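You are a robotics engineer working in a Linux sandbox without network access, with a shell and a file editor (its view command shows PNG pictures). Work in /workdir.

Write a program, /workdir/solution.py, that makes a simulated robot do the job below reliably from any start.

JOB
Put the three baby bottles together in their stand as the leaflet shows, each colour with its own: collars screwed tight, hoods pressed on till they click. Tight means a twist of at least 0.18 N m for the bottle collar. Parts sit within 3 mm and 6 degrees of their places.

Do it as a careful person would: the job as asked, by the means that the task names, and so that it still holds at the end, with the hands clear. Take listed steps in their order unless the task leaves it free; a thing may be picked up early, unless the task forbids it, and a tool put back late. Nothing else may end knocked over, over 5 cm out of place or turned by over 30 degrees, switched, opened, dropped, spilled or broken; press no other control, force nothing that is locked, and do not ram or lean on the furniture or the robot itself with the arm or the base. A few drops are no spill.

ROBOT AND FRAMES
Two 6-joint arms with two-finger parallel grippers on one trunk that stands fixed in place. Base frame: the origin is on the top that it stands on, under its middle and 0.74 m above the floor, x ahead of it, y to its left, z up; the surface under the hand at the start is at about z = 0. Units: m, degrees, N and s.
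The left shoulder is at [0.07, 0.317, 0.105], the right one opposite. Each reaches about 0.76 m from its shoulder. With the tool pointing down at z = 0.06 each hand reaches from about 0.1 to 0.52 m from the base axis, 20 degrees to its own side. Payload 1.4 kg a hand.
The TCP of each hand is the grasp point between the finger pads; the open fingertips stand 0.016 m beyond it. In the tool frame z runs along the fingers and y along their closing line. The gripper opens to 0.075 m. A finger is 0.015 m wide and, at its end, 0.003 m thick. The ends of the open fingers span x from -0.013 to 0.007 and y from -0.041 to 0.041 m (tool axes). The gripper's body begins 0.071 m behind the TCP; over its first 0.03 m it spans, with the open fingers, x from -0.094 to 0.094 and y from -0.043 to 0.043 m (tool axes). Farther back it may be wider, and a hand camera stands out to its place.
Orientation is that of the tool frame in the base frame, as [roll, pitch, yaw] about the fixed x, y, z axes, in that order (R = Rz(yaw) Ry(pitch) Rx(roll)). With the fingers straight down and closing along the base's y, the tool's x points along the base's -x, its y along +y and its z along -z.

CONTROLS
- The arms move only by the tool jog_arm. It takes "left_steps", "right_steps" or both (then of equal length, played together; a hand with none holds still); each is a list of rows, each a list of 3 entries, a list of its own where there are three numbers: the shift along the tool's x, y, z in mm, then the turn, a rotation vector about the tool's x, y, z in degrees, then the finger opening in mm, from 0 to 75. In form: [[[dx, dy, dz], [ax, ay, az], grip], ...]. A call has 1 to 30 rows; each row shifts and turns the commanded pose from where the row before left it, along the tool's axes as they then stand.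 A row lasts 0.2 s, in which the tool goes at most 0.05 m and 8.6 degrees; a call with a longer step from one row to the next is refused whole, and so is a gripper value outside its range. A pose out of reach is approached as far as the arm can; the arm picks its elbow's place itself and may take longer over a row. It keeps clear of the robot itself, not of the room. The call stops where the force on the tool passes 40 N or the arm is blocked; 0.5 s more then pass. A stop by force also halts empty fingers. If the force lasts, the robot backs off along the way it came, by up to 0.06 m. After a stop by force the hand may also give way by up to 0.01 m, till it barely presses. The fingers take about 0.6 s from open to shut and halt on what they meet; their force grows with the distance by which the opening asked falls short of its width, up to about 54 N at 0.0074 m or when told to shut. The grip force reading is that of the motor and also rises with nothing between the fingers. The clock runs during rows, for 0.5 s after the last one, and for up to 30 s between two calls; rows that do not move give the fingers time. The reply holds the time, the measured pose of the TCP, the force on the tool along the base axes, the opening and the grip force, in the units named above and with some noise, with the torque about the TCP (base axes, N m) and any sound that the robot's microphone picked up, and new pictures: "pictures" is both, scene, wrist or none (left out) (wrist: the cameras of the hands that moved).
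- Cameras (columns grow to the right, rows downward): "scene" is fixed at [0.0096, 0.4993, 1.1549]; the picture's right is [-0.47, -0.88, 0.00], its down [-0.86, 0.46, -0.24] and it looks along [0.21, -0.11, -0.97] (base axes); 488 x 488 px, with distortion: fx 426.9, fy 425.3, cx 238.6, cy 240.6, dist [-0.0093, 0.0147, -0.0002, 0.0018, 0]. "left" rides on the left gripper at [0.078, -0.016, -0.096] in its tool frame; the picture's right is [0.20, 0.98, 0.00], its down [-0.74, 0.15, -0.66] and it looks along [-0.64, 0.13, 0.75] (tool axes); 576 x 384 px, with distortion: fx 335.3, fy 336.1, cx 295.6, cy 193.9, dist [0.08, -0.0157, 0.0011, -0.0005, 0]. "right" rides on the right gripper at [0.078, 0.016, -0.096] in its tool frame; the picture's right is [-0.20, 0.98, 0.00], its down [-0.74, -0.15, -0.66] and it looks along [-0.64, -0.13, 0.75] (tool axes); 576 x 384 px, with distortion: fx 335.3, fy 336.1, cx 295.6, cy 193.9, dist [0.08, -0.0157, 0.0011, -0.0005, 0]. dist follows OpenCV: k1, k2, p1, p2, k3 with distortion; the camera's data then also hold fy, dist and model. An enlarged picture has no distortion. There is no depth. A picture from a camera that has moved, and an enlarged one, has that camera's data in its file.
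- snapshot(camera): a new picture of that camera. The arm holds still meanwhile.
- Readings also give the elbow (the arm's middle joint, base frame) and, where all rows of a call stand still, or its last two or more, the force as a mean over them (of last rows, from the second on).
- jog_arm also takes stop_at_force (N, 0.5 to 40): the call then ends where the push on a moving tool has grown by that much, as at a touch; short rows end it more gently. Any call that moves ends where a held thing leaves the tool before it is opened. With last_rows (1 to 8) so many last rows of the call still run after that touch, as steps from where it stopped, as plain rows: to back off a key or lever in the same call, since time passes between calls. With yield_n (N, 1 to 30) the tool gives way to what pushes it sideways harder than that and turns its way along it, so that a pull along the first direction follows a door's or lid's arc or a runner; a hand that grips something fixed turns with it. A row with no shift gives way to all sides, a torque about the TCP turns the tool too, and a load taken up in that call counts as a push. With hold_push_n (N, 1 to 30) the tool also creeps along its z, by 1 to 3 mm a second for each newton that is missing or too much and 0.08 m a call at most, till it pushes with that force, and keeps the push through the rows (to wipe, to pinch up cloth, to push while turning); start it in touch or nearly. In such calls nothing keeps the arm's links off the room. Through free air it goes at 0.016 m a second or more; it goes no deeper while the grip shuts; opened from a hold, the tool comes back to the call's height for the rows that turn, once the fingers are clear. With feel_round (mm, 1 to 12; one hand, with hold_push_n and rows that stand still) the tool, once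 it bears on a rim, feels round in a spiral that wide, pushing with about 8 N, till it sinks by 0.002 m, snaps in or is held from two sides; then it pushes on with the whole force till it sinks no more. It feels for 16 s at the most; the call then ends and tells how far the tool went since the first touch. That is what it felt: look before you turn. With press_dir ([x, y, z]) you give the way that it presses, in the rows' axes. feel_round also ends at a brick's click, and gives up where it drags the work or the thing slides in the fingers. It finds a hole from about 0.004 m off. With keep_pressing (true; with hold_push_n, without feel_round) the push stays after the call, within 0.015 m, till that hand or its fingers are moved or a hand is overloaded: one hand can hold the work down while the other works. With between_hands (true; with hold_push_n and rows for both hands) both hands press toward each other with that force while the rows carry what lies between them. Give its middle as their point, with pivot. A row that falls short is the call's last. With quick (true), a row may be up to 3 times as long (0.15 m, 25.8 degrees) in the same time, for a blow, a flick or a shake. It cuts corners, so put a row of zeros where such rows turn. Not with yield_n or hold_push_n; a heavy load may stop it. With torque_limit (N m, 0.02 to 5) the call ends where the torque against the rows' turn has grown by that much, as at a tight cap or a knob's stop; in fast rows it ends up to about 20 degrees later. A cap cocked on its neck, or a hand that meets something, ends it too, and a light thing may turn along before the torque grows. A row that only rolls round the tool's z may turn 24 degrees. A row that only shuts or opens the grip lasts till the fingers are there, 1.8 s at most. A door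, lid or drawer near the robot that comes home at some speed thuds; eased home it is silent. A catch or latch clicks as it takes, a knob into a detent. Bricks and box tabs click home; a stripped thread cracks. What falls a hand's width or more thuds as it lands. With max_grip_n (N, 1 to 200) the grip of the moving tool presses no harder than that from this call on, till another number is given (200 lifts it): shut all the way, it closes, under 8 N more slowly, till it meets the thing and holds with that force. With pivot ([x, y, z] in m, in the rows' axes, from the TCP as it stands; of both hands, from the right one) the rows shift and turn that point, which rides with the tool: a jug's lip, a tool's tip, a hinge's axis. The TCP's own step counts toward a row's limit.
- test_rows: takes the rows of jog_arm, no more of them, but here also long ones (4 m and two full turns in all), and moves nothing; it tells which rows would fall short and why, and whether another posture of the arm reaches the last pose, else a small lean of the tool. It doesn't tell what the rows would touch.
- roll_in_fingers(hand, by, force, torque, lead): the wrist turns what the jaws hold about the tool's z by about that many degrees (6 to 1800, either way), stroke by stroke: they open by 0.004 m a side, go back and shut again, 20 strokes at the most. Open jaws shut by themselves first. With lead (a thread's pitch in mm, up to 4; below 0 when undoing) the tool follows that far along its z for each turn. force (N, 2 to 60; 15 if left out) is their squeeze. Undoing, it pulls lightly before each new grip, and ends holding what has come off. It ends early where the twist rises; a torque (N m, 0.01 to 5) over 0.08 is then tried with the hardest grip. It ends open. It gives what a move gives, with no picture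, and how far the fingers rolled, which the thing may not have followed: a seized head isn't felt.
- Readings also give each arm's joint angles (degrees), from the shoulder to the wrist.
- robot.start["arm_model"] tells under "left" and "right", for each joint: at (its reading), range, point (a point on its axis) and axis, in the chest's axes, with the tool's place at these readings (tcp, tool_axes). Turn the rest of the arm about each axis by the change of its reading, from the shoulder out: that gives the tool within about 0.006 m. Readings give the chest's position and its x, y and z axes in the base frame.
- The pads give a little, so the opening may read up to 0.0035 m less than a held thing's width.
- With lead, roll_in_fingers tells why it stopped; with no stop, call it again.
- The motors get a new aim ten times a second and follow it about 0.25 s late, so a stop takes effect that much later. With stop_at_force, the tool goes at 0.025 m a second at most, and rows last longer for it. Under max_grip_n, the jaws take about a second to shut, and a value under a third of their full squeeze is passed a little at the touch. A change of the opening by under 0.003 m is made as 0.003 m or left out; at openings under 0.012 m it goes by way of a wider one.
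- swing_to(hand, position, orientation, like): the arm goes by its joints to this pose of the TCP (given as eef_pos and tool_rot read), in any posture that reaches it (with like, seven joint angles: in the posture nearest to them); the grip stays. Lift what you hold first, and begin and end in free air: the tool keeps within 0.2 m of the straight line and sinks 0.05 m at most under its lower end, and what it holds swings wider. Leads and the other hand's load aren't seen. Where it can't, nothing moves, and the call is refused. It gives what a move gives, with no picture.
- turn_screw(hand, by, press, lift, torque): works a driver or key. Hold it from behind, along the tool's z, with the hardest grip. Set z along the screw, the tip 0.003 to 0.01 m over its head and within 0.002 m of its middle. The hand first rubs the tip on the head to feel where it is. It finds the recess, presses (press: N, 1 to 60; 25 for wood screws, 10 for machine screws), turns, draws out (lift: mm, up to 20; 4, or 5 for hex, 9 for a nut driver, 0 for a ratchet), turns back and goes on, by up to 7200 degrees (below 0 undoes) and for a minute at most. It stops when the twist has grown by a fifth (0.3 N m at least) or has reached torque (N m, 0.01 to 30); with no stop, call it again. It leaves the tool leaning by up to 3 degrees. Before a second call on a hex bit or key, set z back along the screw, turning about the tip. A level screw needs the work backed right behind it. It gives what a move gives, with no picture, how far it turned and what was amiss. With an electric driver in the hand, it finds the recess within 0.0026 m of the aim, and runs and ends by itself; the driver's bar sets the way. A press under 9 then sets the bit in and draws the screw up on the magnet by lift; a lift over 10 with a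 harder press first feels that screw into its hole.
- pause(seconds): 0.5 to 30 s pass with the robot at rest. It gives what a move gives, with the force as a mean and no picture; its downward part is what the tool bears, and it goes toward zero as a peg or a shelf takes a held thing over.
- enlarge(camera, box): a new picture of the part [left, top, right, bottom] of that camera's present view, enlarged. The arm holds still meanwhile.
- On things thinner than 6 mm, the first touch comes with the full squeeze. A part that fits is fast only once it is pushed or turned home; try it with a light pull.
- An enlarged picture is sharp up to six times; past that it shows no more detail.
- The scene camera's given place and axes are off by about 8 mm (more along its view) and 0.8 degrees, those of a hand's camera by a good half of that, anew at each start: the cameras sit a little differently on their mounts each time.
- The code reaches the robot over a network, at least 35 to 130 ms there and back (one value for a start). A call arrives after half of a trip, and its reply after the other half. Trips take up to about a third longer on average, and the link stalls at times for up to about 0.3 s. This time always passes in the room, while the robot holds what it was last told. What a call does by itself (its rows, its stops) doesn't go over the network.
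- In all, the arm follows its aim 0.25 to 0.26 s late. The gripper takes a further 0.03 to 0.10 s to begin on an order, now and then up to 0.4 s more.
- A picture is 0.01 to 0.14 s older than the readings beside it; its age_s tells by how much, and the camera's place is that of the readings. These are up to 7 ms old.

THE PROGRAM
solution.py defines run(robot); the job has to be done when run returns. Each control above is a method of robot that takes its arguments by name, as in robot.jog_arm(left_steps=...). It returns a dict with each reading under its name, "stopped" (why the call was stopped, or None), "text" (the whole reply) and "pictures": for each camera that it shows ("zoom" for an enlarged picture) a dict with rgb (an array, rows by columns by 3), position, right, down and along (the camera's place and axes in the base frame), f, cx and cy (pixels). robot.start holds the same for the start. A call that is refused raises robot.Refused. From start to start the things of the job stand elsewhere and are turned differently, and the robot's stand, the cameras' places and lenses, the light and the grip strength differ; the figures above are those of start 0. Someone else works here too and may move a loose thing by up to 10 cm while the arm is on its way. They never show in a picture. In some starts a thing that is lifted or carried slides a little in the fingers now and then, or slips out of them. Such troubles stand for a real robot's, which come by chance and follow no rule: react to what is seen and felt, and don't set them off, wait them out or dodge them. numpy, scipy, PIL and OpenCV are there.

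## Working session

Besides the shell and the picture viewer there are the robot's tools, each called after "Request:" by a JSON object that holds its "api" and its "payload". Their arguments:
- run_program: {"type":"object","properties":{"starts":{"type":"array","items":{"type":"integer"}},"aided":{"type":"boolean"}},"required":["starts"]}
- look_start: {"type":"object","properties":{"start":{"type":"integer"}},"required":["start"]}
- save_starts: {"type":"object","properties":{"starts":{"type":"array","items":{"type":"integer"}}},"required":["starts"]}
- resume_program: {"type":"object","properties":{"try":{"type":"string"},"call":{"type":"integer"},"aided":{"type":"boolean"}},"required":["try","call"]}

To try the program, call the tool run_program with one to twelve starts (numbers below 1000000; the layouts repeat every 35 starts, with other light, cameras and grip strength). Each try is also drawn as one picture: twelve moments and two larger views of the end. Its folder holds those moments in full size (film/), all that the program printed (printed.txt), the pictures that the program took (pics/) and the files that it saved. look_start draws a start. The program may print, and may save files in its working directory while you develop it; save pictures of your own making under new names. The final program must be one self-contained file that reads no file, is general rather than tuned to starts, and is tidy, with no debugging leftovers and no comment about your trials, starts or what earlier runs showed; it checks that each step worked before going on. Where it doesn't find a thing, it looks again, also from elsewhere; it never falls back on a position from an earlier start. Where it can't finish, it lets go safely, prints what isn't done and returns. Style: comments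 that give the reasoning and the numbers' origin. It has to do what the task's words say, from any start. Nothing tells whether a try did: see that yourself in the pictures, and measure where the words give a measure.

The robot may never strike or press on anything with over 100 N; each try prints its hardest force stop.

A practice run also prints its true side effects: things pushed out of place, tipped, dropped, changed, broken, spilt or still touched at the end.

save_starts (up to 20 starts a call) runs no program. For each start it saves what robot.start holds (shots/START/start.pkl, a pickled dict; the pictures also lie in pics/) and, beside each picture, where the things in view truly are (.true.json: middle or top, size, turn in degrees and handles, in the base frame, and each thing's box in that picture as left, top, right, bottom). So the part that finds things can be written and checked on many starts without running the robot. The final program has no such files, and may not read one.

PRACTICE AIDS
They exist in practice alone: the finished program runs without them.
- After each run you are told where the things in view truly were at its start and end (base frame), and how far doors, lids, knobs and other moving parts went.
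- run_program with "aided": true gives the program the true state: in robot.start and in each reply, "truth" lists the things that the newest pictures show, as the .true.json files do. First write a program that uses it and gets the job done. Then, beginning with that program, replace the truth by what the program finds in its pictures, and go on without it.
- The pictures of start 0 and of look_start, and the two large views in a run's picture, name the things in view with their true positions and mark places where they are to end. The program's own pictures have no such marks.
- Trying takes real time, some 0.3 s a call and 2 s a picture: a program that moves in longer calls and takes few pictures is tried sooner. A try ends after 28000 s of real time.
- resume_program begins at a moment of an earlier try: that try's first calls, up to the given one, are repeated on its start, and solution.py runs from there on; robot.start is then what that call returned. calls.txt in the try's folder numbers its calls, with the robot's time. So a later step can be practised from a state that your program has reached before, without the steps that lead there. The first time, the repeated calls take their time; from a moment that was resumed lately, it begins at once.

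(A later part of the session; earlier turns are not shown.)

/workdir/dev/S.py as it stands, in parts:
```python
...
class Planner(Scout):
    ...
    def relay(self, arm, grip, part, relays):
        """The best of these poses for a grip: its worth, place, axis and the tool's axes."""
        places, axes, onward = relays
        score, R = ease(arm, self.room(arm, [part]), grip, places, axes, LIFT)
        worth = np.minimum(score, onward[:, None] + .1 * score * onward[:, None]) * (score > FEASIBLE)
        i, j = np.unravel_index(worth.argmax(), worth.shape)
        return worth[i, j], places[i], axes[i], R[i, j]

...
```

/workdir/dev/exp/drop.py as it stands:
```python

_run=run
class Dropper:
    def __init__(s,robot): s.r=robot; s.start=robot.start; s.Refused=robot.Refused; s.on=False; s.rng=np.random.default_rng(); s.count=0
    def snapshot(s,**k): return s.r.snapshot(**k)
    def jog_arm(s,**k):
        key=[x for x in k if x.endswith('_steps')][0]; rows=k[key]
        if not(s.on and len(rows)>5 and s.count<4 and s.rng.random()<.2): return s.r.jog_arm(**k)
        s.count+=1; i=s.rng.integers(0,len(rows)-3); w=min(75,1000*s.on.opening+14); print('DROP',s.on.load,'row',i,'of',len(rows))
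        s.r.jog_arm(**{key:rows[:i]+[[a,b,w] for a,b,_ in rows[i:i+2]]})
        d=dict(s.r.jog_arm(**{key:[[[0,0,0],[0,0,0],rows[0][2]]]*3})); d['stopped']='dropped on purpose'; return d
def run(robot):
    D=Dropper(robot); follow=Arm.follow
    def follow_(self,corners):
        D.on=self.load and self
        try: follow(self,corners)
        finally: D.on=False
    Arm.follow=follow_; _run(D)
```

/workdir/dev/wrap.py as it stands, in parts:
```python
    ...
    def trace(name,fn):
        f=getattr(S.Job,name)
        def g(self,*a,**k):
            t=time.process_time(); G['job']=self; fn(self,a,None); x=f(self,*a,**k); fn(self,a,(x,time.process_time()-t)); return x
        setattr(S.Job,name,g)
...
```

Request:
{"api": "run_program", "payload": {"starts": [142,143,144,145,146,147,148,149,150,151,152,153], "aided": true}}

```text
start 142: the program ran to its end; ended at 1441 s after 855 calls; force stops 0; side effects: none; picture: runs/030_start142/film.png
truly, at the start (base frame, m): bottle stand middle [0.374, 0.225, 0.016], turned -72.0 degrees; baby bottle middle [0.31, 0.734, 0.026], turned 2.0 degrees; bottle vent middle [0.114, 0.434, 0.012], turned 172.0 degrees; bottle teat middle [0.187, 0.473, 0.027], turned -59.0 degrees; baby bottle middle [0.565, 0.492, 0.026], turned 93.0 degrees; bottle vent middle [0.397, 0.605, 0.02], turned -7.0 degrees; bottle teat middle [0.369, 0.449, 0.027], turned 28.0 degrees; baby bottle middle [0.076, 0.549, 0.026], turned -82.0 degrees; bottle vent middle [0.291, 0.452, 0.02], turned 163.0 degrees; bottle teat middle [0.461, 0.417, 0.027], turned -118.0 degrees; bottle collar middle [0.462, -0.045, 0.022], turned -46.0 degrees; teat hood middle [0.322, -0.051, 0.032], turned -173.0 degrees; teat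 hood middle [0.329, 0.018, 0.032], turned 86.0 degrees; bottle collar middle [0.312, -0.23, 0.019], turned -67.0 degrees; teat hood middle [0.179, -0.166, 0.032], turned 163.0 degrees; drying board middle [0.325, -0.095, 0.004], turned -90.0 degrees
truly, at the end (base frame, m): bottle stand middle [0.374, 0.225, 0.016], turned -72.0 degrees; baby bottle middle [0.348, 0.309, 0.064], turned 172.0 degrees; baby bottle middle [0.374, 0.225, 0.064], turned 75.0 degrees; bottle vent middle [0.348, 0.309, 0.09], turned -39.0 degrees; baby bottle middle [0.401, 0.14, 0.064], turned 76.0 degrees; bottle collar middle [0.348, 0.309, 0.12], turned -103.0 degrees; teat hood middle [0.348, 0.309, 0.15], turned -119.0 degrees; bottle collar middle [0.374, 0.225, 0.12], turned 171.0 degrees; teat hood middle [0.374, 0.225, 0.15], turned 132.0 degrees; bottle collar middle [0.401, 0.14, 0.12], turned -49.0 degrees; teat hood middle [0.401, 0.14, 0.15], turned -166.0 degrees; drying board middle [0.325, 0.535, 0.022], turned -90.0 degrees
256 the left arm was dropped on purpose
328 the left arm was dropped on purpose
END [6.0, 6.0, 6.0] MB 233 troubles 2 calls 855 robot 1441 wall 2438 cpu 97

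start 143: the program ran to its end; ended at 1766 s after 1042 calls; force stops 0; side effects: none; picture: runs/030_start143/film.png
truly, at the start (base frame, m): bottle stand middle [0.36, 0.314, 0.016], turned -13.0 degrees; baby bottle middle [0.412, 0.64, 0.063], turned 19.0 degrees; bottle vent middle [0.222, 0.485, 0.016], turned -101.0 degrees; bottle teat middle [0.205, 0.667, 0.023], turned 18.0 degrees; baby bottle middle [0.486, 0.648, 0.063], turned -92.0 degrees; bottle vent middle [0.559, 0.589, 0.017], turned -142.0 degrees; bottle teat middle [0.329, 0.718, 0.024], turned 109.0 degrees; baby bottle middle [0.074, 0.458, 0.055], turned 178.0 degrees; bottle vent middle [0.445, 0.783, 0.012], turned -147.0 degrees; bottle teat middle [0.452, 0.504, 0.027], turned -115.0 degrees; bottle collar middle [0.524, 0.059, 0.022], turned 92.0 degrees; teat hood middle [0.344, -0.173, 0.029], turned 89.0 degrees; teat hood middle [0.41, -0.169, 0.03], turned 1.0 degrees; bottle collar middle [0.419, 0.04, 0.022], turned -160.0 degrees; teat hood middle [0.239, -0.18, 0.028], turned 41.0 degrees; leaflet middle [0.665, 0.27, 0.133], turned -90.0 degrees
truly, at the end (base frame, m): bottle stand middle [0.36, 0.314, 0.016], turned -13.0 degrees; baby bottle middle [0.275, 0.333, 0.064], turned -84.0 degrees; bottle vent middle [0.361, 0.314, 0.09], turned 61.0 degrees; baby bottle middle [0.361, 0.314, 0.064], turned -152.0 degrees; bottle vent middle [0.275, 0.334, 0.09], turned 88.0 degrees; baby bottle middle [0.446, 0.295, 0.064], turned -7.0 degrees; bottle vent middle [0.447, 0.295, 0.09], turned -8.0 degrees; bottle collar middle [0.275, 0.333, 0.12], turned 13.0 degrees; teat hood middle [0.275, 0.333, 0.15], turned 52.0 degrees; bottle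 collar middle [0.361, 0.314, 0.12], turned -62.0 degrees; teat hood middle [0.361, 0.314, 0.15], turned -167.0 degrees; bottle collar middle [0.446, 0.295, 0.12], turned 87.0 degrees; teat hood middle [0.446, 0.295, 0.15], turned 168.0 degrees; drying board middle [0.378, 0.586, 0.022], turned -92.0 degrees
257 the yellow bottle is no longer where it was
281 the left arm was dropped on purpose
END [6.0, 6.0, 6.0] MB 241 troubles 10 calls 1042 robot 1766 wall 2772 cpu 108

start 144: the program ran to its end; ended at 1626 s after 945 calls; force stops 1, the hardest at 40 N; side effects: none; picture: runs/030_start144/film.png
truly, at the start (base frame, m): bottle stand middle [0.312, 0.228, 0.016], turned 19.0 degrees; baby bottle middle [0.622, 0.563, 0.026], turned 98.0 degrees; bottle vent middle [0.203, 0.614, 0.017], turned 90.0 degrees; bottle teat middle [0.111, 0.497, 0.019], turned -24.0 degrees; baby bottle middle [0.349, 0.788, 0.026], turned -173.0 degrees; bottle vent middle [0.305, 0.569, 0.02], turned 9.0 degrees; bottle teat middle [0.429, 0.683, 0.027], turned 124.0 degrees; baby bottle middle [0.254, 0.787, 0.026], turned -8.0 degrees; bottle vent middle [0.513, 0.469, 0.016], turned 38.0 degrees; bottle teat middle [0.413, 0.622, 0.027], turned -90.0 degrees; bottle collar middle [0.495, 0.075, 0.02], turned 41.0 degrees; teat hood middle [0.466, -0.18, 0.03], turned 60.0 degrees; bottle collar middle [0.209, 0.022, 0.02], turned -127.0 degrees; teat hood middle [0.347, -0.154, 0.032], turned 25.0 degrees; bottle collar middle [0.376, -0.048, 0.022], turned 113.0 degrees; teat hood middle [0.247, -0.162, 0.03], turned 89.0 degrees
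truly, at the end (base frame, m): bottle stand middle [0.312, 0.228, 0.016], turned 19.0 degrees; baby bottle middle [0.23, 0.2, 0.064], turned -162.0 degrees; bottle vent middle [0.396, 0.256, 0.09], turned 43.0 degrees; baby bottle middle [0.313, 0.228, 0.064], turned -57.0 degrees; baby bottle middle [0.396, 0.256, 0.064], turned 119.0 degrees; bottle vent middle [0.313, 0.228, 0.09], turned -81.0 degrees; bottle collar middle [0.23, 0.2, 0.12], turned -167.0 degrees; teat hood middle [0.23, 0.2, 0.15], turned 131.0 degrees; bottle collar middle [0.313, 0.228, 0.12], turned 141.0 degrees; teat hood middle [0.313, 0.228, 0.15], turned 105.0 degrees; bottle collar middle [0.396, 0.256, 0.12], turned 45.0 degrees; teat hood middle [0.396, 0.256, 0.15], turned 31.0 degrees; drying board middle [0.379, 0.586, 0.022], turned -90.0 degrees
268 the left arm was dropped on purpose
368 the left arm was dropped on purpose
END [6.0, 6.0, 6.0] MB 233 troubles 5 calls 945 robot 1626 wall 2679 cpu 113

start 145: the program ran to its end; ended at 1595 s after 884 calls; force stops 0; side effects: none; picture: runs/030_start145/film.png
truly, at the start (base frame, m): bottle stand middle [0.416, -0.289, 0.016], turned -37.0 degrees; baby bottle middle [0.395, 0.11, 0.063], turned 78.0 degrees; bottle vent middle [0.193, 0.133, 0.012], turned -157.0 degrees; bottle teat middle [0.169, -0.017, 0.019], turned 136.0 degrees; baby bottle middle [0.512, -0.02, 0.063], turned -125.0 degrees; bottle vent middle [0.545, 0.248, 0.012], turned -85.0 degrees; bottle teat middle [0.339, 0.016, 0.027], turned 35.0 degrees; baby bottle middle [0.31, 0.111, 0.063], turned 120.0 degrees; bottle vent middle [0.415, 0.202, 0.017], turned 2.0 degrees; bottle teat middle [0.428, 0.018, 0.027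], turned -90.0 degrees; bottle collar middle [0.548, -0.502, 0.019], turned -1.0 degrees; teat hood middle [0.356, -0.581, 0.032], turned -167.0 degrees; bottle collar middle [0.203, -0.607, 0.019], turned 88.0 degrees; teat hood middle [0.445, -0.566, 0.032], turned 3.0 degrees; bottle collar middle [0.399, -0.655, 0.022], turned -2.0 degrees; teat hood middle [0.198, -0.445, 0.028], turned 82.0 degrees
truly, at the end (base frame, m): bottle stand middle [0.417, -0.289, 0.016], turned -37.0 degrees; baby bottle middle [0.347, -0.236, 0.064], turned -152.0 degrees; baby bottle middle [0.417, -0.289, 0.064], turned 178.0 degrees; bottle vent middle [0.488, -0.342, 0.09], turned 53.0 degrees; baby bottle middle [0.488, -0.342, 0.064], turned 27.0 degrees; bottle vent middle [0.347, -0.235, 0.09], turned -19.0 degrees; bottle collar middle [0.347, -0.236, 0.12], turned 150.0 degrees; teat hood middle [0.347, -0.236, 0.15], turned -143.0 degrees; bottle collar middle [0.417, -0.289, 0.12], turned 140.0 degrees; teat hood middle [0.417, -0.289, 0.15], turned 17.0 degrees; bottle collar middle [0.488, -0.342, 0.12], turned -102.0 degrees; teat hood middle [0.488, -0.342, 0.15], turned -154.0 degrees; drip dish middle [0.095, 0.465, 0.023], turned -90.0 degrees; yellow towel middle [0.284, 0.496, 0.015], its own corners [[0.179, 0.369, 0.001], [0.37, 0.378, 0.002], [0.381, 0.619, 0.001], [0.188, 0.613, 0.001]], 33% lying open; drying board middle [0.377, -0.565, 0.004], turned -87.0 degrees
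207 the left arm was dropped on purpose
263 the right arm was dropped on purpose
END [6.0, 6.0, 6.0] MB 242 troubles 5 calls 884 robot 1595 wall 2591 cpu 100

start 146: the program ran to its end; ended at 854 s after 499 calls; force stops 0; side effects: none; picture: runs/030_start146/film.png
truly, at the start (base frame, m): bottle stand middle [0.356, 0.161, 0.016], turned -15.0 degrees; baby bottle middle [0.309, 0.604, 0.063], turned 172.0 degrees; bottle vent middle [0.144, 0.442, 0.016], turned -39.0 degrees; bottle teat middle [0.22, 0.522, 0.027], turned -142.0 degrees; baby bottle middle [0.43, 0.565, 0.063], turned -180.0 degrees; bottle vent middle [0.321, 0.485, 0.02], turned 79.0 degrees; bottle teat middle [0.293, 0.404, 0.027], turned -121.0 degrees; baby bottle middle [0.22, 0.626, 0.063], turned 13.0 degrees; bottle vent middle [0.442, 0.382, 0.017], turned 167.0 degrees; bottle teat middle [0.546, 0.491, 0.019], turned 38.0 degrees; teat hood middle [0.3, -0.192, 0.032], turned -6.0 degrees; bottle collar middle [0.24, 0.031, 0.022], turned 24.0 degrees; teat hood middle [0.464, -0.182, 0.032], turned -51.0 degrees; bottle collar middle [0.501, -0.06, 0.019], turned -103.0 degrees; teat hood middle [0.175, -0.143, 0.032], turned -175.0 degrees; drying board middle [0.315, 0.511, 0.022], turned -88.0 degrees
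truly, at the end (base frame, m): bottle stand middle [0.356, 0.161, 0.016], turned -15.0 degrees; baby bottle middle [0.271, 0.183, 0.064], turned 124.0 degrees; bottle vent middle [0.443, 0.14, 0.091], turned 9.0 degrees; bottle teat middle [0.271, 0.184, 0.147], turned 124.0 degrees; baby bottle middle [0.357, 0.161, 0.064], turned 122.0 degrees; bottle vent middle [0.271, 0.184, 0.091], turned 86.0 degrees; bottle teat middle [0.358, 0.162, 0.147], turned -172.0 degrees; baby bottle middle [0.442, 0.139, 0.064], turned -86.0 degrees; bottle vent middle [0.358, 0.161, 0.091], turned 22.0 degrees; bottle teat middle [0.442, 0.14, 0.147], turned 30.0 degrees; bottle collar middle [0.153, 0.09, 0.026], turned -112.0 degrees; teat hood middle [0.3, -0.192, 0.032], turned -6.0 degrees; bottle collar middle [0.357, 0.161, 0.126], turned 44.0 degrees; bottle collar middle [0.442, 0.139, 0.126], turned -93.0 degrees; teat hood middle [0.175, -0.143, 0.032], turned -175.0 degrees; drying board middle [0.324, -0.085, 0.004], turned -92.0 degrees
237 the blue vent is no longer where it was
391 the left arm was dropped on purpose
END [4.5, 4.0, 4.5] MB 232 troubles 34 calls 499 robot 854 wall 1101 cpu 124

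start 147: the program ran to its end; ended at 1574 s after 865 calls; force stops 0; side effects: none; picture: runs/030_start147/film.png
truly, at the start (base frame, m): bottle stand middle [0.313, 0.235, 0.016], turned 113.0 degrees; baby bottle middle [0.334, 0.604, 0.063], turned 26.0 degrees; bottle vent middle [0.214, 0.533, 0.016], turned -19.0 degrees; bottle teat middle [0.199, 0.459, 0.023], turned 100.0 degrees; baby bottle middle [0.448, 0.737, 0.026], turned 179.0 degrees; bottle vent middle [0.41, 0.529, 0.022], turned -7.0 degrees; bottle teat middle [0.41, 0.583, 0.027], turned -93.0 degrees; baby bottle middle [0.104, 0.532, 0.055], turned 23.0 degrees; bottle vent middle [0.53, 0.525, 0.016], turned 63.0 degrees; bottle teat middle [0.321, 0.434, 0.027], turned 82.0 degrees; bottle collar middle [0.539, -0.209, 0.018], turned -167.0 degrees; teat hood middle [0.355, 0.04, 0.03], turned -149.0 degrees; bottle collar middle [0.23, 0.006, 0.022], turned 161.0 degrees; teat hood middle [0.42, -0.099, 0.032], turned 126.0 degrees; bottle collar middle [0.401, -0.216, 0.02], turned 54.0 degrees; teat hood middle [0.151, -0.08, 0.024], turned -127.0 degrees
truly, at the end (base frame, m): bottle stand middle [0.313, 0.235, 0.016], turned 114.0 degrees; baby bottle middle [0.349, 0.155, 0.064], turned -79.0 degrees; bottle vent middle [0.279, 0.316, 0.09], turned 82.0 degrees; baby bottle middle [0.314, 0.235, 0.064], turned 145.0 degrees; baby bottle middle [0.278, 0.316, 0.064], turned -79.0 degrees; bottle vent middle [0.35, 0.155, 0.09], turned -155.0 degrees; bottle collar middle [0.349, 0.155, 0.12], turned 143.0 degrees; teat hood middle [0.349, 0.155, 0.15], turned -180.0 degrees; bottle collar middle [0.314, 0.235, 0.12], turned 13.0 degrees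; teat hood middle [0.314, 0.235, 0.15], turned 138.0 degrees; bottle collar middle [0.278, 0.316, 0.12], turned 130.0 degrees; teat hood middle [0.278, 0.316, 0.15], turned -47.0 degrees; drying board middle [0.375, 0.535, 0.022], turned -90.0 degrees
117 the left arm was dropped on purpose
207 the right arm was dropped on purpose
END [6.0, 6.0, 6.0] MB 231 troubles 5 calls 865 robot 1574 wall 2613 cpu 114

start 148: the program ran to its end; ended at 2232 s after 1118 calls; force stops 0; side effects: none; picture: runs/030_start148/film.png
truly, at the start (base frame, m): bottle stand middle [0.39, 0.202, 0.016], turned -125.0 degrees; baby bottle middle [0.397, 0.63, 0.063], turned 106.0 degrees; bottle vent middle [0.185, 0.44, 0.012], turned 27.0 degrees; bottle teat middle [0.061, 0.556, 0.019], turned -73.0 degrees; baby bottle middle [0.504, 0.619, 0.063], turned 125.0 degrees; bottle vent middle [0.347, 0.513, 0.02], turned -171.0 degrees; bottle teat middle [0.391, 0.397, 0.022], turned -168.0 degrees; baby bottle middle [0.12, 0.51, 0.026], turned 92.0 degrees; bottle vent middle [0.46, 0.525, 0.02], turned -7.0 degrees; bottle teat middle [0.471, 0.404, 0.024], turned -18.0 degrees; bottle collar middle [0.335, -0.109, 0.022], turned -13.0 degrees; teat hood middle [0.408, -0.128, 0.032], turned -174.0 degrees; bottle collar middle [0.228, -0.017, 0.022], turned -48.0 degrees; teat hood middle [0.554, -0.148, 0.03], turned -63.0 degrees; bottle collar middle [0.363, 0.012, 0.022], turned -109.0 degrees; teat hood middle [0.244, -0.131, 0.032], turned -69.0 degrees
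truly, at the end (base frame, m): bottle stand middle [0.389, 0.202, 0.016], turned -124.0 degrees; baby bottle middle [0.439, 0.275, 0.064], turned -72.0 degrees; bottle vent middle [0.39, 0.202, 0.09], turned -98.0 degrees; baby bottle middle [0.39, 0.203, 0.064], turned -62.0 degrees; bottle vent middle [0.439, 0.275, 0.091], turned 4.0 degrees; bottle teat middle [0.439, 0.276, 0.147], turned -91.0 degrees; baby bottle middle [0.339, 0.129, 0.064], turned -73.0 degrees; bottle collar middle [0.556, -0.094, 0.026], turned -88.0 degrees; teat hood middle [0.408, -0.128, 0.032], turned -174.0 degrees; bottle collar middle [0.39, 0.203, 0.12], turned 125.0 degrees; teat hood middle [0.39, 0.203, 0.15], turned -84.0 degrees; bottle collar middle [0.339, 0.129, 0.12], turned 149.0 degrees; teat hood middle [0.339, 0.129, 0.15], turned -31.0 degrees; drying board middle [0.375, 0.535, 0.022], turned -90.0 degrees
186 the left arm was dropped on purpose
198 the fingers do not get down round the yellow bottle
END [6.0, 4.0, 6.0] MB 258 troubles 21 calls 1118 robot 2232 wall 2892 cpu 240

start 149: the program ran to its end; ended at 1587 s after 895 calls; force stops 0; side effects: none; picture: runs/030_start149/film.png
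truly, at the start (base frame, m): bottle stand middle [0.418, -0.152, 0.016], turned 85.0 degrees; baby bottle middle [0.394, 0.231, 0.063], turned -39.0 degrees; bottle vent middle [0.191, 0.071, 0.017], turned 118.0 degrees; bottle teat middle [0.292, 0.31, 0.023], turned 79.0 degrees; baby bottle middle [0.499, 0.282, 0.063], turned 132.0 degrees; bottle teat middle [0.339, 0.044, 0.024], turned -81.0 degrees; baby bottle middle [0.218, 0.377, 0.026], turned 178.0 degrees; bottle vent middle [0.48, 0.174, 0.02], turned 110.0 degrees; bottle teat middle [0.495, 0.073, 0.027], turned -52.0 degrees; bottle collar middle [0.493, -0.344, 0.022], turned -134.0 degrees; teat hood middle [0.329, -0.487, 0.032], turned -169.0 degrees; bottle collar middle [0.167, -0.389, 0.014], turned -116.0 degrees; teat hood middle [0.391, -0.581, 0.029], turned -83.0 degrees; bottle collar middle [0.354, -0.367, 0.022], turned 30.0 degrees; teat hood middle [0.256, -0.36, 0.032], turned -87.0 degrees; drying board middle [0.37, 0.172, 0.022], turned -93.0 degrees
truly, at the end (base frame, m): bottle stand middle [0.419, -0.152, 0.016], turned 84.0 degrees; baby bottle middle [0.411, -0.24, 0.064], turned -56.0 degrees; bottle vent middle [0.411, -0.24, 0.09], turned 34.0 degrees; bottle teat middle [0.411, -0.24, 0.146], turned -147.0 degrees; baby bottle middle [0.42, -0.152, 0.064], turned 70.0 degrees; bottle vent middle [0.428, -0.065, 0.09], turned 27.0 degrees; bottle teat middle [0.428, -0.065, 0.146], turned -77.0 degrees; baby bottle middle [0.428, -0.064, 0.064], turned 56.0 degrees; bottle vent middle [0.42, -0.152, 0.09], turned 69.0 degrees; bottle teat middle [0.42, -0.152, 0.146], turned -88.0 degrees; bottle collar middle [0.411, -0.24, 0.12], turned 14.0 degrees; teat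 hood middle [0.411, -0.24, 0.15], turned -101.0 degrees; teat hood middle [0.42, -0.152, 0.15], turned 29.0 degrees; bottle collar middle [0.428, -0.064, 0.12], turned 3.0 degrees; teat hood middle [0.428, -0.065, 0.15], turned -117.0 degrees; drip dish middle [0.095, 0.565, 0.023], turned -90.0 degrees
343 the left arm was dropped on purpose
423 the right arm was dropped on purpose
END [6.0, 6.0, 6.0] MB 237 troubles 7 calls 895 robot 1587 wall 2574 cpu 105

start 150: the program ran to its end; ended at 1490 s after 892 calls; force stops 0; side effects: none; picture: runs/030_start150/film.png
truly, at the start (base frame, m): bottle stand middle [0.376, -0.027, 0.016], turned -121.0 degrees; baby bottle middle [0.396, 0.362, 0.063], turned -155.0 degrees; bottle vent middle [0.167, 0.317, 0.012], turned 7.0 degrees; bottle teat middle [0.214, 0.207, 0.024], turned 124.0 degrees; baby bottle middle [0.518, 0.406, 0.063], turned 53.0 degrees; bottle vent middle [0.371, 0.44, 0.012], turned 94.0 degrees; bottle teat middle [0.551, 0.327, 0.023], turned 133.0 degrees; baby bottle middle [0.298, 0.358, 0.063], turned -175.0 degrees; bottle vent middle [0.44, 0.25, 0.02], turned -91.0 degrees; bottle teat middle [0.363, 0.231, 0.027], turned 170.0 degrees; bottle collar middle [0.446, -0.249, 0.022], turned -99.0 degrees; teat hood middle [0.394, -0.441, 0.032], turned -48.0 degrees; bottle collar middle [0.274, -0.361, 0.022], turned -65.0 degrees; bottle collar middle [0.479, -0.341, 0.022], turned 113.0 degrees; teat hood middle [0.305, -0.474, 0.032], turned 64.0 degrees; drying board middle [0.379, 0.306, 0.022], turned -88.0 degrees
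truly, at the end (base frame, m): bottle stand middle [0.377, -0.028, 0.016], turned -121.0 degrees; baby bottle middle [0.423, 0.048, 0.064], turned 114.0 degrees; bottle vent middle [0.378, -0.027, 0.09], turned 119.0 degrees; bottle teat middle [0.423, 0.048, 0.146], turned 6.0 degrees; baby bottle middle [0.378, -0.027, 0.064], turned 0.0 degrees; baby bottle middle [0.332, -0.103, 0.064], turned 79.0 degrees; bottle vent middle [0.423, 0.048, 0.09], turned -66.0 degrees; bottle teat middle [0.378, -0.027, 0.146], turned 145.0 degrees; bottle collar middle [0.423, 0.048, 0.12], turned -177.0 degrees; teat hood middle [0.423, 0.048, 0.15], turned 10.0 degrees; bottle collar middle [0.378, -0.027, 0.12], turned 149.0 degrees; teat hood middle [0.378, -0.027, 0.15], turned 16.0 degrees; bottle collar middle [0.332, -0.103, 0.12], turned -165.0 degrees; teat hood middle [0.332, -0.103, 0.15], turned 157.0 degrees; drip dish middle [0.095, 0.665, 0.023], turned -90.0 degrees; wooden knob middle [0.008, 0.665, 0.028], turned -90.0 degrees
226 the left arm was dropped on purpose
319 the left arm was stopped in row 1 (left hand): the held thing left the tool; the 
END [6.0, 6.0, 6.0] MB 233 troubles 7 calls 892 robot 1490 wall 2506 cpu 94

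start 151: the program ran to its end; ended at 1492 s after 873 calls; force stops 0; side effects: none; picture: runs/030_start151/film.png
truly, at the start (base frame, m): bottle stand middle [0.354, -0.032, 0.016], turned 65.0 degrees; baby bottle middle [0.317, 0.387, 0.063], turned 102.0 degrees; bottle vent middle [0.318, 0.271, 0.02], turned -27.0 degrees; bottle teat middle [0.123, 0.18, 0.019], turned -125.0 degrees; baby bottle middle [0.45, 0.334, 0.063], turned -167.0 degrees; bottle vent middle [0.375, 0.273, 0.05], turned -90.0 degrees; bottle teat middle [0.426, 0.215, 0.027], turned -175.0 degrees; baby bottle middle [0.257, 0.177, 0.063], turned 80.0 degrees; bottle vent middle [0.514, 0.257, 0.02], turned 15.0 degrees; bottle teat middle [0.551, 0.356, 0.023], turned -17.0 degrees; bottle collar middle [0.381, -0.288, 0.022], turned -19.0 degrees; teat hood middle [0.375, -0.478, 0.03], turned 2.0 degrees; bottle collar middle [0.215, -0.348, 0.022], turned -116.0 degrees; teat hood middle [0.468, -0.34, 0.032], turned -83.0 degrees; bottle collar middle [0.383, -0.374, 0.022], turned 37.0 degrees; teat hood middle [0.285, -0.445, 0.032], turned -136.0 degrees
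truly, at the end (base frame, m): bottle stand middle [0.356, -0.035, 0.016], turned 66.0 degrees; baby bottle middle [0.32, -0.115, 0.064], turned -6.0 degrees; bottle teat middle [0.392, 0.046, 0.146], turned 90.0 degrees; baby bottle middle [0.356, -0.035, 0.064], turned 105.0 degrees; bottle vent middle [0.392, 0.045, 0.09], turned -167.0 degrees; bottle teat middle [0.356, -0.035, 0.146], turned 92.0 degrees; baby bottle middle [0.392, 0.045, 0.064], turned -9.0 degrees; bottle collar middle [0.356, -0.035, 0.12], turned 80.0 degrees; teat hood middle [0.356, -0.035, 0.15], turned -37.0 degrees; bottle collar middle [0.392, 0.045, 0.12], turned -17.0 degrees; teat hood middle [0.392, 0.045, 0.15], turned -118.0 degrees; drip dish middle [0.095, 0.665, 0.023], turned -90.0 degrees; wooden knob middle [0.008, 0.665, 0.028], turned -90.0 degrees; drying board middle [0.055, 0.71, 0.004], turned -90.0 degrees; yellow towel middle [0.284, 0.696, 0.015], its own corners [[0.179, 0.569, 0.001], [0.37, 0.578, 0.002], [0.381, 0.819, 0.001], [0.188, 0.813, 0.001]], 33% lying open; drying board middle [0.361, -0.351, 0.004], turned -79.0 degrees
217 the left arm was dropped on purpose
264 the right arm was dropped on purpose
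END [6.0, 6.0, 6.0] MB 234 troubles 5 calls 873 robot 1492 wall 2480 cpu 119

start 152: the program ran to its end; ended at 1220 s after 695 calls; force stops 0; side effects: none; picture: runs/030_start152/film.png
truly, at the start (base frame, m): bottle stand middle [0.35, 0.293, 0.016], turned 158.0 degrees; baby bottle middle [0.34, 0.79, 0.026], turned -174.0 degrees; bottle vent middle [0.184, 0.695, 0.012], turned -19.0 degrees; bottle teat middle [0.237, 0.478, 0.027], turned -62.0 degrees; baby bottle middle [0.617, 0.709, 0.026], turned -84.0 degrees; bottle vent middle [0.486, 0.446, 0.017], turned 133.0 degrees; bottle teat middle [0.333, 0.549, 0.027], turned -100.0 degrees; baby bottle middle [0.26, 0.699, 0.063], turned -62.0 degrees; bottle vent middle [0.417, 0.709, 0.016], turned -17.0 degrees; bottle teat middle [0.544, 0.576, 0.024], turned -74.0 degrees; bottle collar middle [0.408, -0.17, 0.022], turned 95.0 degrees; teat hood middle [0.314, -0.18, 0.032], turned -91.0 degrees; bottle collar middle [0.23, 0.002, 0.022], turned -173.0 degrees; bottle collar middle [0.344, -0.049, 0.022], turned 119.0 degrees; teat hood middle [0.198, -0.102, 0.028], turned 58.0 degrees; drying board middle [0.375, 0.585, 0.022], turned -90.0 degrees
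truly, at the end (base frame, m): bottle stand middle [0.351, 0.293, 0.016], turned 158.0 degrees; baby bottle middle [0.433, 0.26, 0.064], turned 55.0 degrees; bottle vent middle [0.269, 0.327, 0.091], turned 142.0 degrees; baby bottle middle [0.352, 0.293, 0.064], turned -65.0 degrees; baby bottle middle [0.269, 0.327, 0.064], turned -116.0 degrees; bottle teat middle [0.491, 0.56, 0.019], turned -82.0 degrees; bottle collar middle [0.433, 0.26, 0.12], turned -8.0 degrees; teat hood middle [0.433, 0.26, 0.15], turned -24.0 degrees; bottle collar middle [0.352, 0.293, 0.12], turned 131.0 degrees; teat hood middle [0.352, 0.293, 0.15], turned -119.0 degrees; bottle collar middle [0.344, -0.049, 0.022], turned 119.0 degrees; teat hood middle [0.198, -0.102, 0.028], turned 58.0 degrees; drying board middle [0.375, 0.585, 0.022], turned -90.0 degrees
179 the left arm was stopped in row 7 (left hand): the held thing left the tool; the 
417 the left arm was dropped on purpose
END [6.0, 6.0, 3.0] MB 234 troubles 12 calls 695 robot 1220 wall 1877 cpu 78

start 153: the program ran to its end; ended at 1689 s after 870 calls; force stops 0; side effects: none; picture: runs/030_start153/film.png
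truly, at the start (base frame, m): bottle stand middle [0.262, 0.272, 0.016], turned 158.0 degrees; baby bottle middle [0.279, 0.787, 0.026], turned 178.0 degrees; bottle vent middle [0.096, 0.506, 0.017], turned 108.0 degrees; bottle teat middle [0.008, 0.533, 0.019], turned -7.0 degrees; baby bottle middle [0.417, 0.588, 0.063], turned -80.0 degrees; bottle vent middle [0.29, 0.613, 0.02], turned 73.0 degrees; bottle teat middle [0.339, 0.524, 0.027], turned -27.0 degrees; baby bottle middle [0.156, 0.69, 0.063], turned -60.0 degrees; bottle vent middle [0.419, 0.712, 0.016], turned 115.0 degrees; bottle teat middle [0.261, 0.454, 0.022], turned 102.0 degrees; bottle collar middle [0.379, 0.067, 0.019], turned 9.0 degrees; teat hood middle [0.363, -0.143, 0.032], turned 111.0 degrees; bottle collar middle [0.157, 0.063, 0.022], turned 4.0 degrees; teat hood middle [0.373, -0.011, 0.032], turned 168.0 degrees; bottle collar middle [0.283, 0.03, 0.022], turned 83.0 degrees; teat hood middle [0.102, -0.104, 0.032], turned 49.0 degrees
truly, at the end (base frame, m): bottle stand middle [0.262, 0.272, 0.016], turned 158.0 degrees; baby bottle middle [0.344, 0.239, 0.064], turned 174.0 degrees; bottle teat middle [0.008, 0.533, 0.019], turned -7.0 degrees; baby bottle middle [0.262, 0.272, 0.064], turned 127.0 degrees; baby bottle middle [0.18, 0.305, 0.064], turned 179.0 degrees; bottle vent middle [0.179, 0.312, 0.094], turned 44.0 degrees; bottle collar middle [0.344, 0.239, 0.12], turned -173.0 degrees; teat hood middle [0.344, 0.239, 0.15], turned 161.0 degrees; bottle collar middle [0.262, 0.272, 0.12], turned 19.0 degrees; teat hood middle [0.262, 0.272, 0.15], turned -159.0 degrees; bottle collar middle [0.283, 0.03, 0.022], turned 83.0 degrees; teat hood middle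 [0.102, -0.104, 0.032], turned 49.0 degrees; drying board middle [0.275, 0.593, 0.022], turned -92.0 degrees
232 the left arm was dropped on purpose
250 the right arm was dropped on purpose
END [6.0, 6.0, 2.0] MB 266 troubles 10 calls 870 robot 1689 wall 2445 cpu 202
```

```bash
cd /workdir
cat > dev/tb.sh <<'E'
#!/bin/bash
# troubles of a run, repeated ones folded
for d in /workdir/runs/$1*; do echo "== ${d##*_}"; grep "trouble\|not done\|DROP" $d/trace.txt | grep -v "on purpose" | sed 's/ [0-9]*s\] /] /; s/trouble: //; s/stopped in row.*held thing/SLIP/; s/; the commanded.*//' | awk '{n=$1; $1=""; if($0!=p){printf "%s%s%s", (c>1?" x" c:""), (NR>1?"; ":""), n $0; c=0} c++; p=$0} END{print (c>1?" x" c:"")}' | cut -c1-900; done
E
chmod +x dev/tb.sh; dev/tb.sh 030
```

```text
== start142
[254] DROP blue vent row 6 of 16; [326] DROP blue vent row 7 of 17
== start143
[257] the yellow bottle is no longer where it was; [279] DROP blue vent row 12 of 23; [703] DROP pink hood row 5 of 18; [721] DROP yellow hood row 5 of 19; [730] the right arm was out of reach; [796] the left arm was SLIP left the tool; [809] DROP yellow hood row 2 of 22; [874] the fingers do not get down round the yellow hood; [902] the yellow hood does not lie in the fingers as it did x2
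== start144
[266] DROP blue vent row 0 of 19; [366] DROP blue vent row 8 of 20; [770] DROP green hood row 3 of 14; [780] the pink hood is no longer where it was; [796] DROP yellow hood row 4 of 16
== start145
[205] DROP blue vent row 10 of 17; [261] DROP blue vent row 13 of 18; [353] DROP blue vent row 10 of 17; [441] DROP beige teat row 2 of 13; [797] the pink hood is no longer where it was
== start146
[237] the blue vent is no longer where it was; [389] DROP pink collar row 3 of 10; [440] the left arm was out of reach; [442] no free way for the left arm x3; [449] the left arm was out of reach; [451] no free way for the left arm x24; [499] not done: the green bottle, from tightening the collar on; [499] not done: the pink bottle, from fitting the collar on; [499] not done: the yellow bottle, from tightening the collar on
== start147
[115] DROP green bottle row 3 of 30; [205] DROP green bottle row 17 of 27; [283] DROP blue vent row 5 of 15; [326] the left arm was SLIP left the tool; [437] DROP green collar row 5 of 13
== start148
[184] DROP pink bottle row 5 of 14; [198] the fingers do not get down round the yellow bottle; [205] no grip on the pink bottle; [215] the fingers do not get down round the yellow bottle; [329] DROP blue vent row 3 of 25; [367] DROP blue vent row 12 of 19; [506] no beige teat found x4; [795] the grip on the pink collar failed at 0 mm; [835] DROP pink collar row 11 of 15; [876] no grip on the pink collar x8; [1118] not done: the pink bottle, from fitting the collar on
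== start149
[341] DROP beige teat row 5 of 24; [421] DROP green collar row 6 of 23; [438] DROP pink collar row 6 of 12; [484] DROP green collar row 10 of 30; [517] no grip on the green collar x3
== start150
[224] DROP blue vent row 1 of 20; [319] the left arm was SLIP left the tool; [345] the right arm was SLIP left the tool; [446] DROP yellow collar row 5 of 13; [466] DROP yellow collar row 4 of 10; [507] DROP yellow collar row 3 of 10; [799] the pink hood is no longer where it was
== start151
[215] DROP blue vent row 7 of 17; [262] DROP blue vent row 7 of 22; [283] DROP blue vent row 10 of 27; [351] DROP beige teat row 8 of 12; [397] the right arm was SLIP left the tool
== start152
[179] the left arm was SLIP left the tool; [415] DROP beige teat row 0 of 14; [423] no grip on the beige teat x9; [695] not done: the yellow bottle, from fitting the teat on
== start153
[230] DROP yellow bottle row 1 of 14; [248] DROP pink bottle row 21 of 26; [388] DROP blue vent row 17 of 25; [410] the right arm was out of reach; [483] DROP blue vent row 5 of 23; [511] the right arm was out of reach; [549] the blue vent does not sit in its place; [555] no grip on the blue vent x2; [870] not done: the yellow bottle, from fitting the vent on
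```

```bash
cd /workdir && wc -l src/*.py && ls dev dev/exp && ls runs 2>/dev/null | tail -5; ls
```

```text
    73 src/00_head.py
    67 src/10_kin.py
    84 src/15_parts.py
    57 src/17_hand.py
    27 src/18_faults.py
   381 src/20_sight.py
   272 src/30_world.py
   110 src/40_plan.py
   174 src/45_arm.py
    94 src/47_hold.py
   158 src/50_job.py
   545 src/60_job.py
  2042 total
dev:
S.py
__pycache__
aims.py
base.py
cache.py
cl.py
ed.py
err.py
exp
fing.py
hello.py
kin0.py
lk.py
mk.py
mont.py
moved.py
msgs.py
ov.py
plan.py
plan2.py
pp.sh
prof.py
reach.py
replay.py
sees.py
stiff.py
stops.py
sv.py
t.py
t2.py
tb.py
tb.sh
tb_make.py
tb_show.py
tr.sh
truths.py
tx.py
vis0.py
wrap.py
xp.py

dev/exp:
drop.py
noise.py
squash.py
st_r.pkl
st_s.pkl
st_t.pkl
st_u.pkl
tb.pkl
dev
old
pics
runs
shots
solution.py
src
start0
v
```

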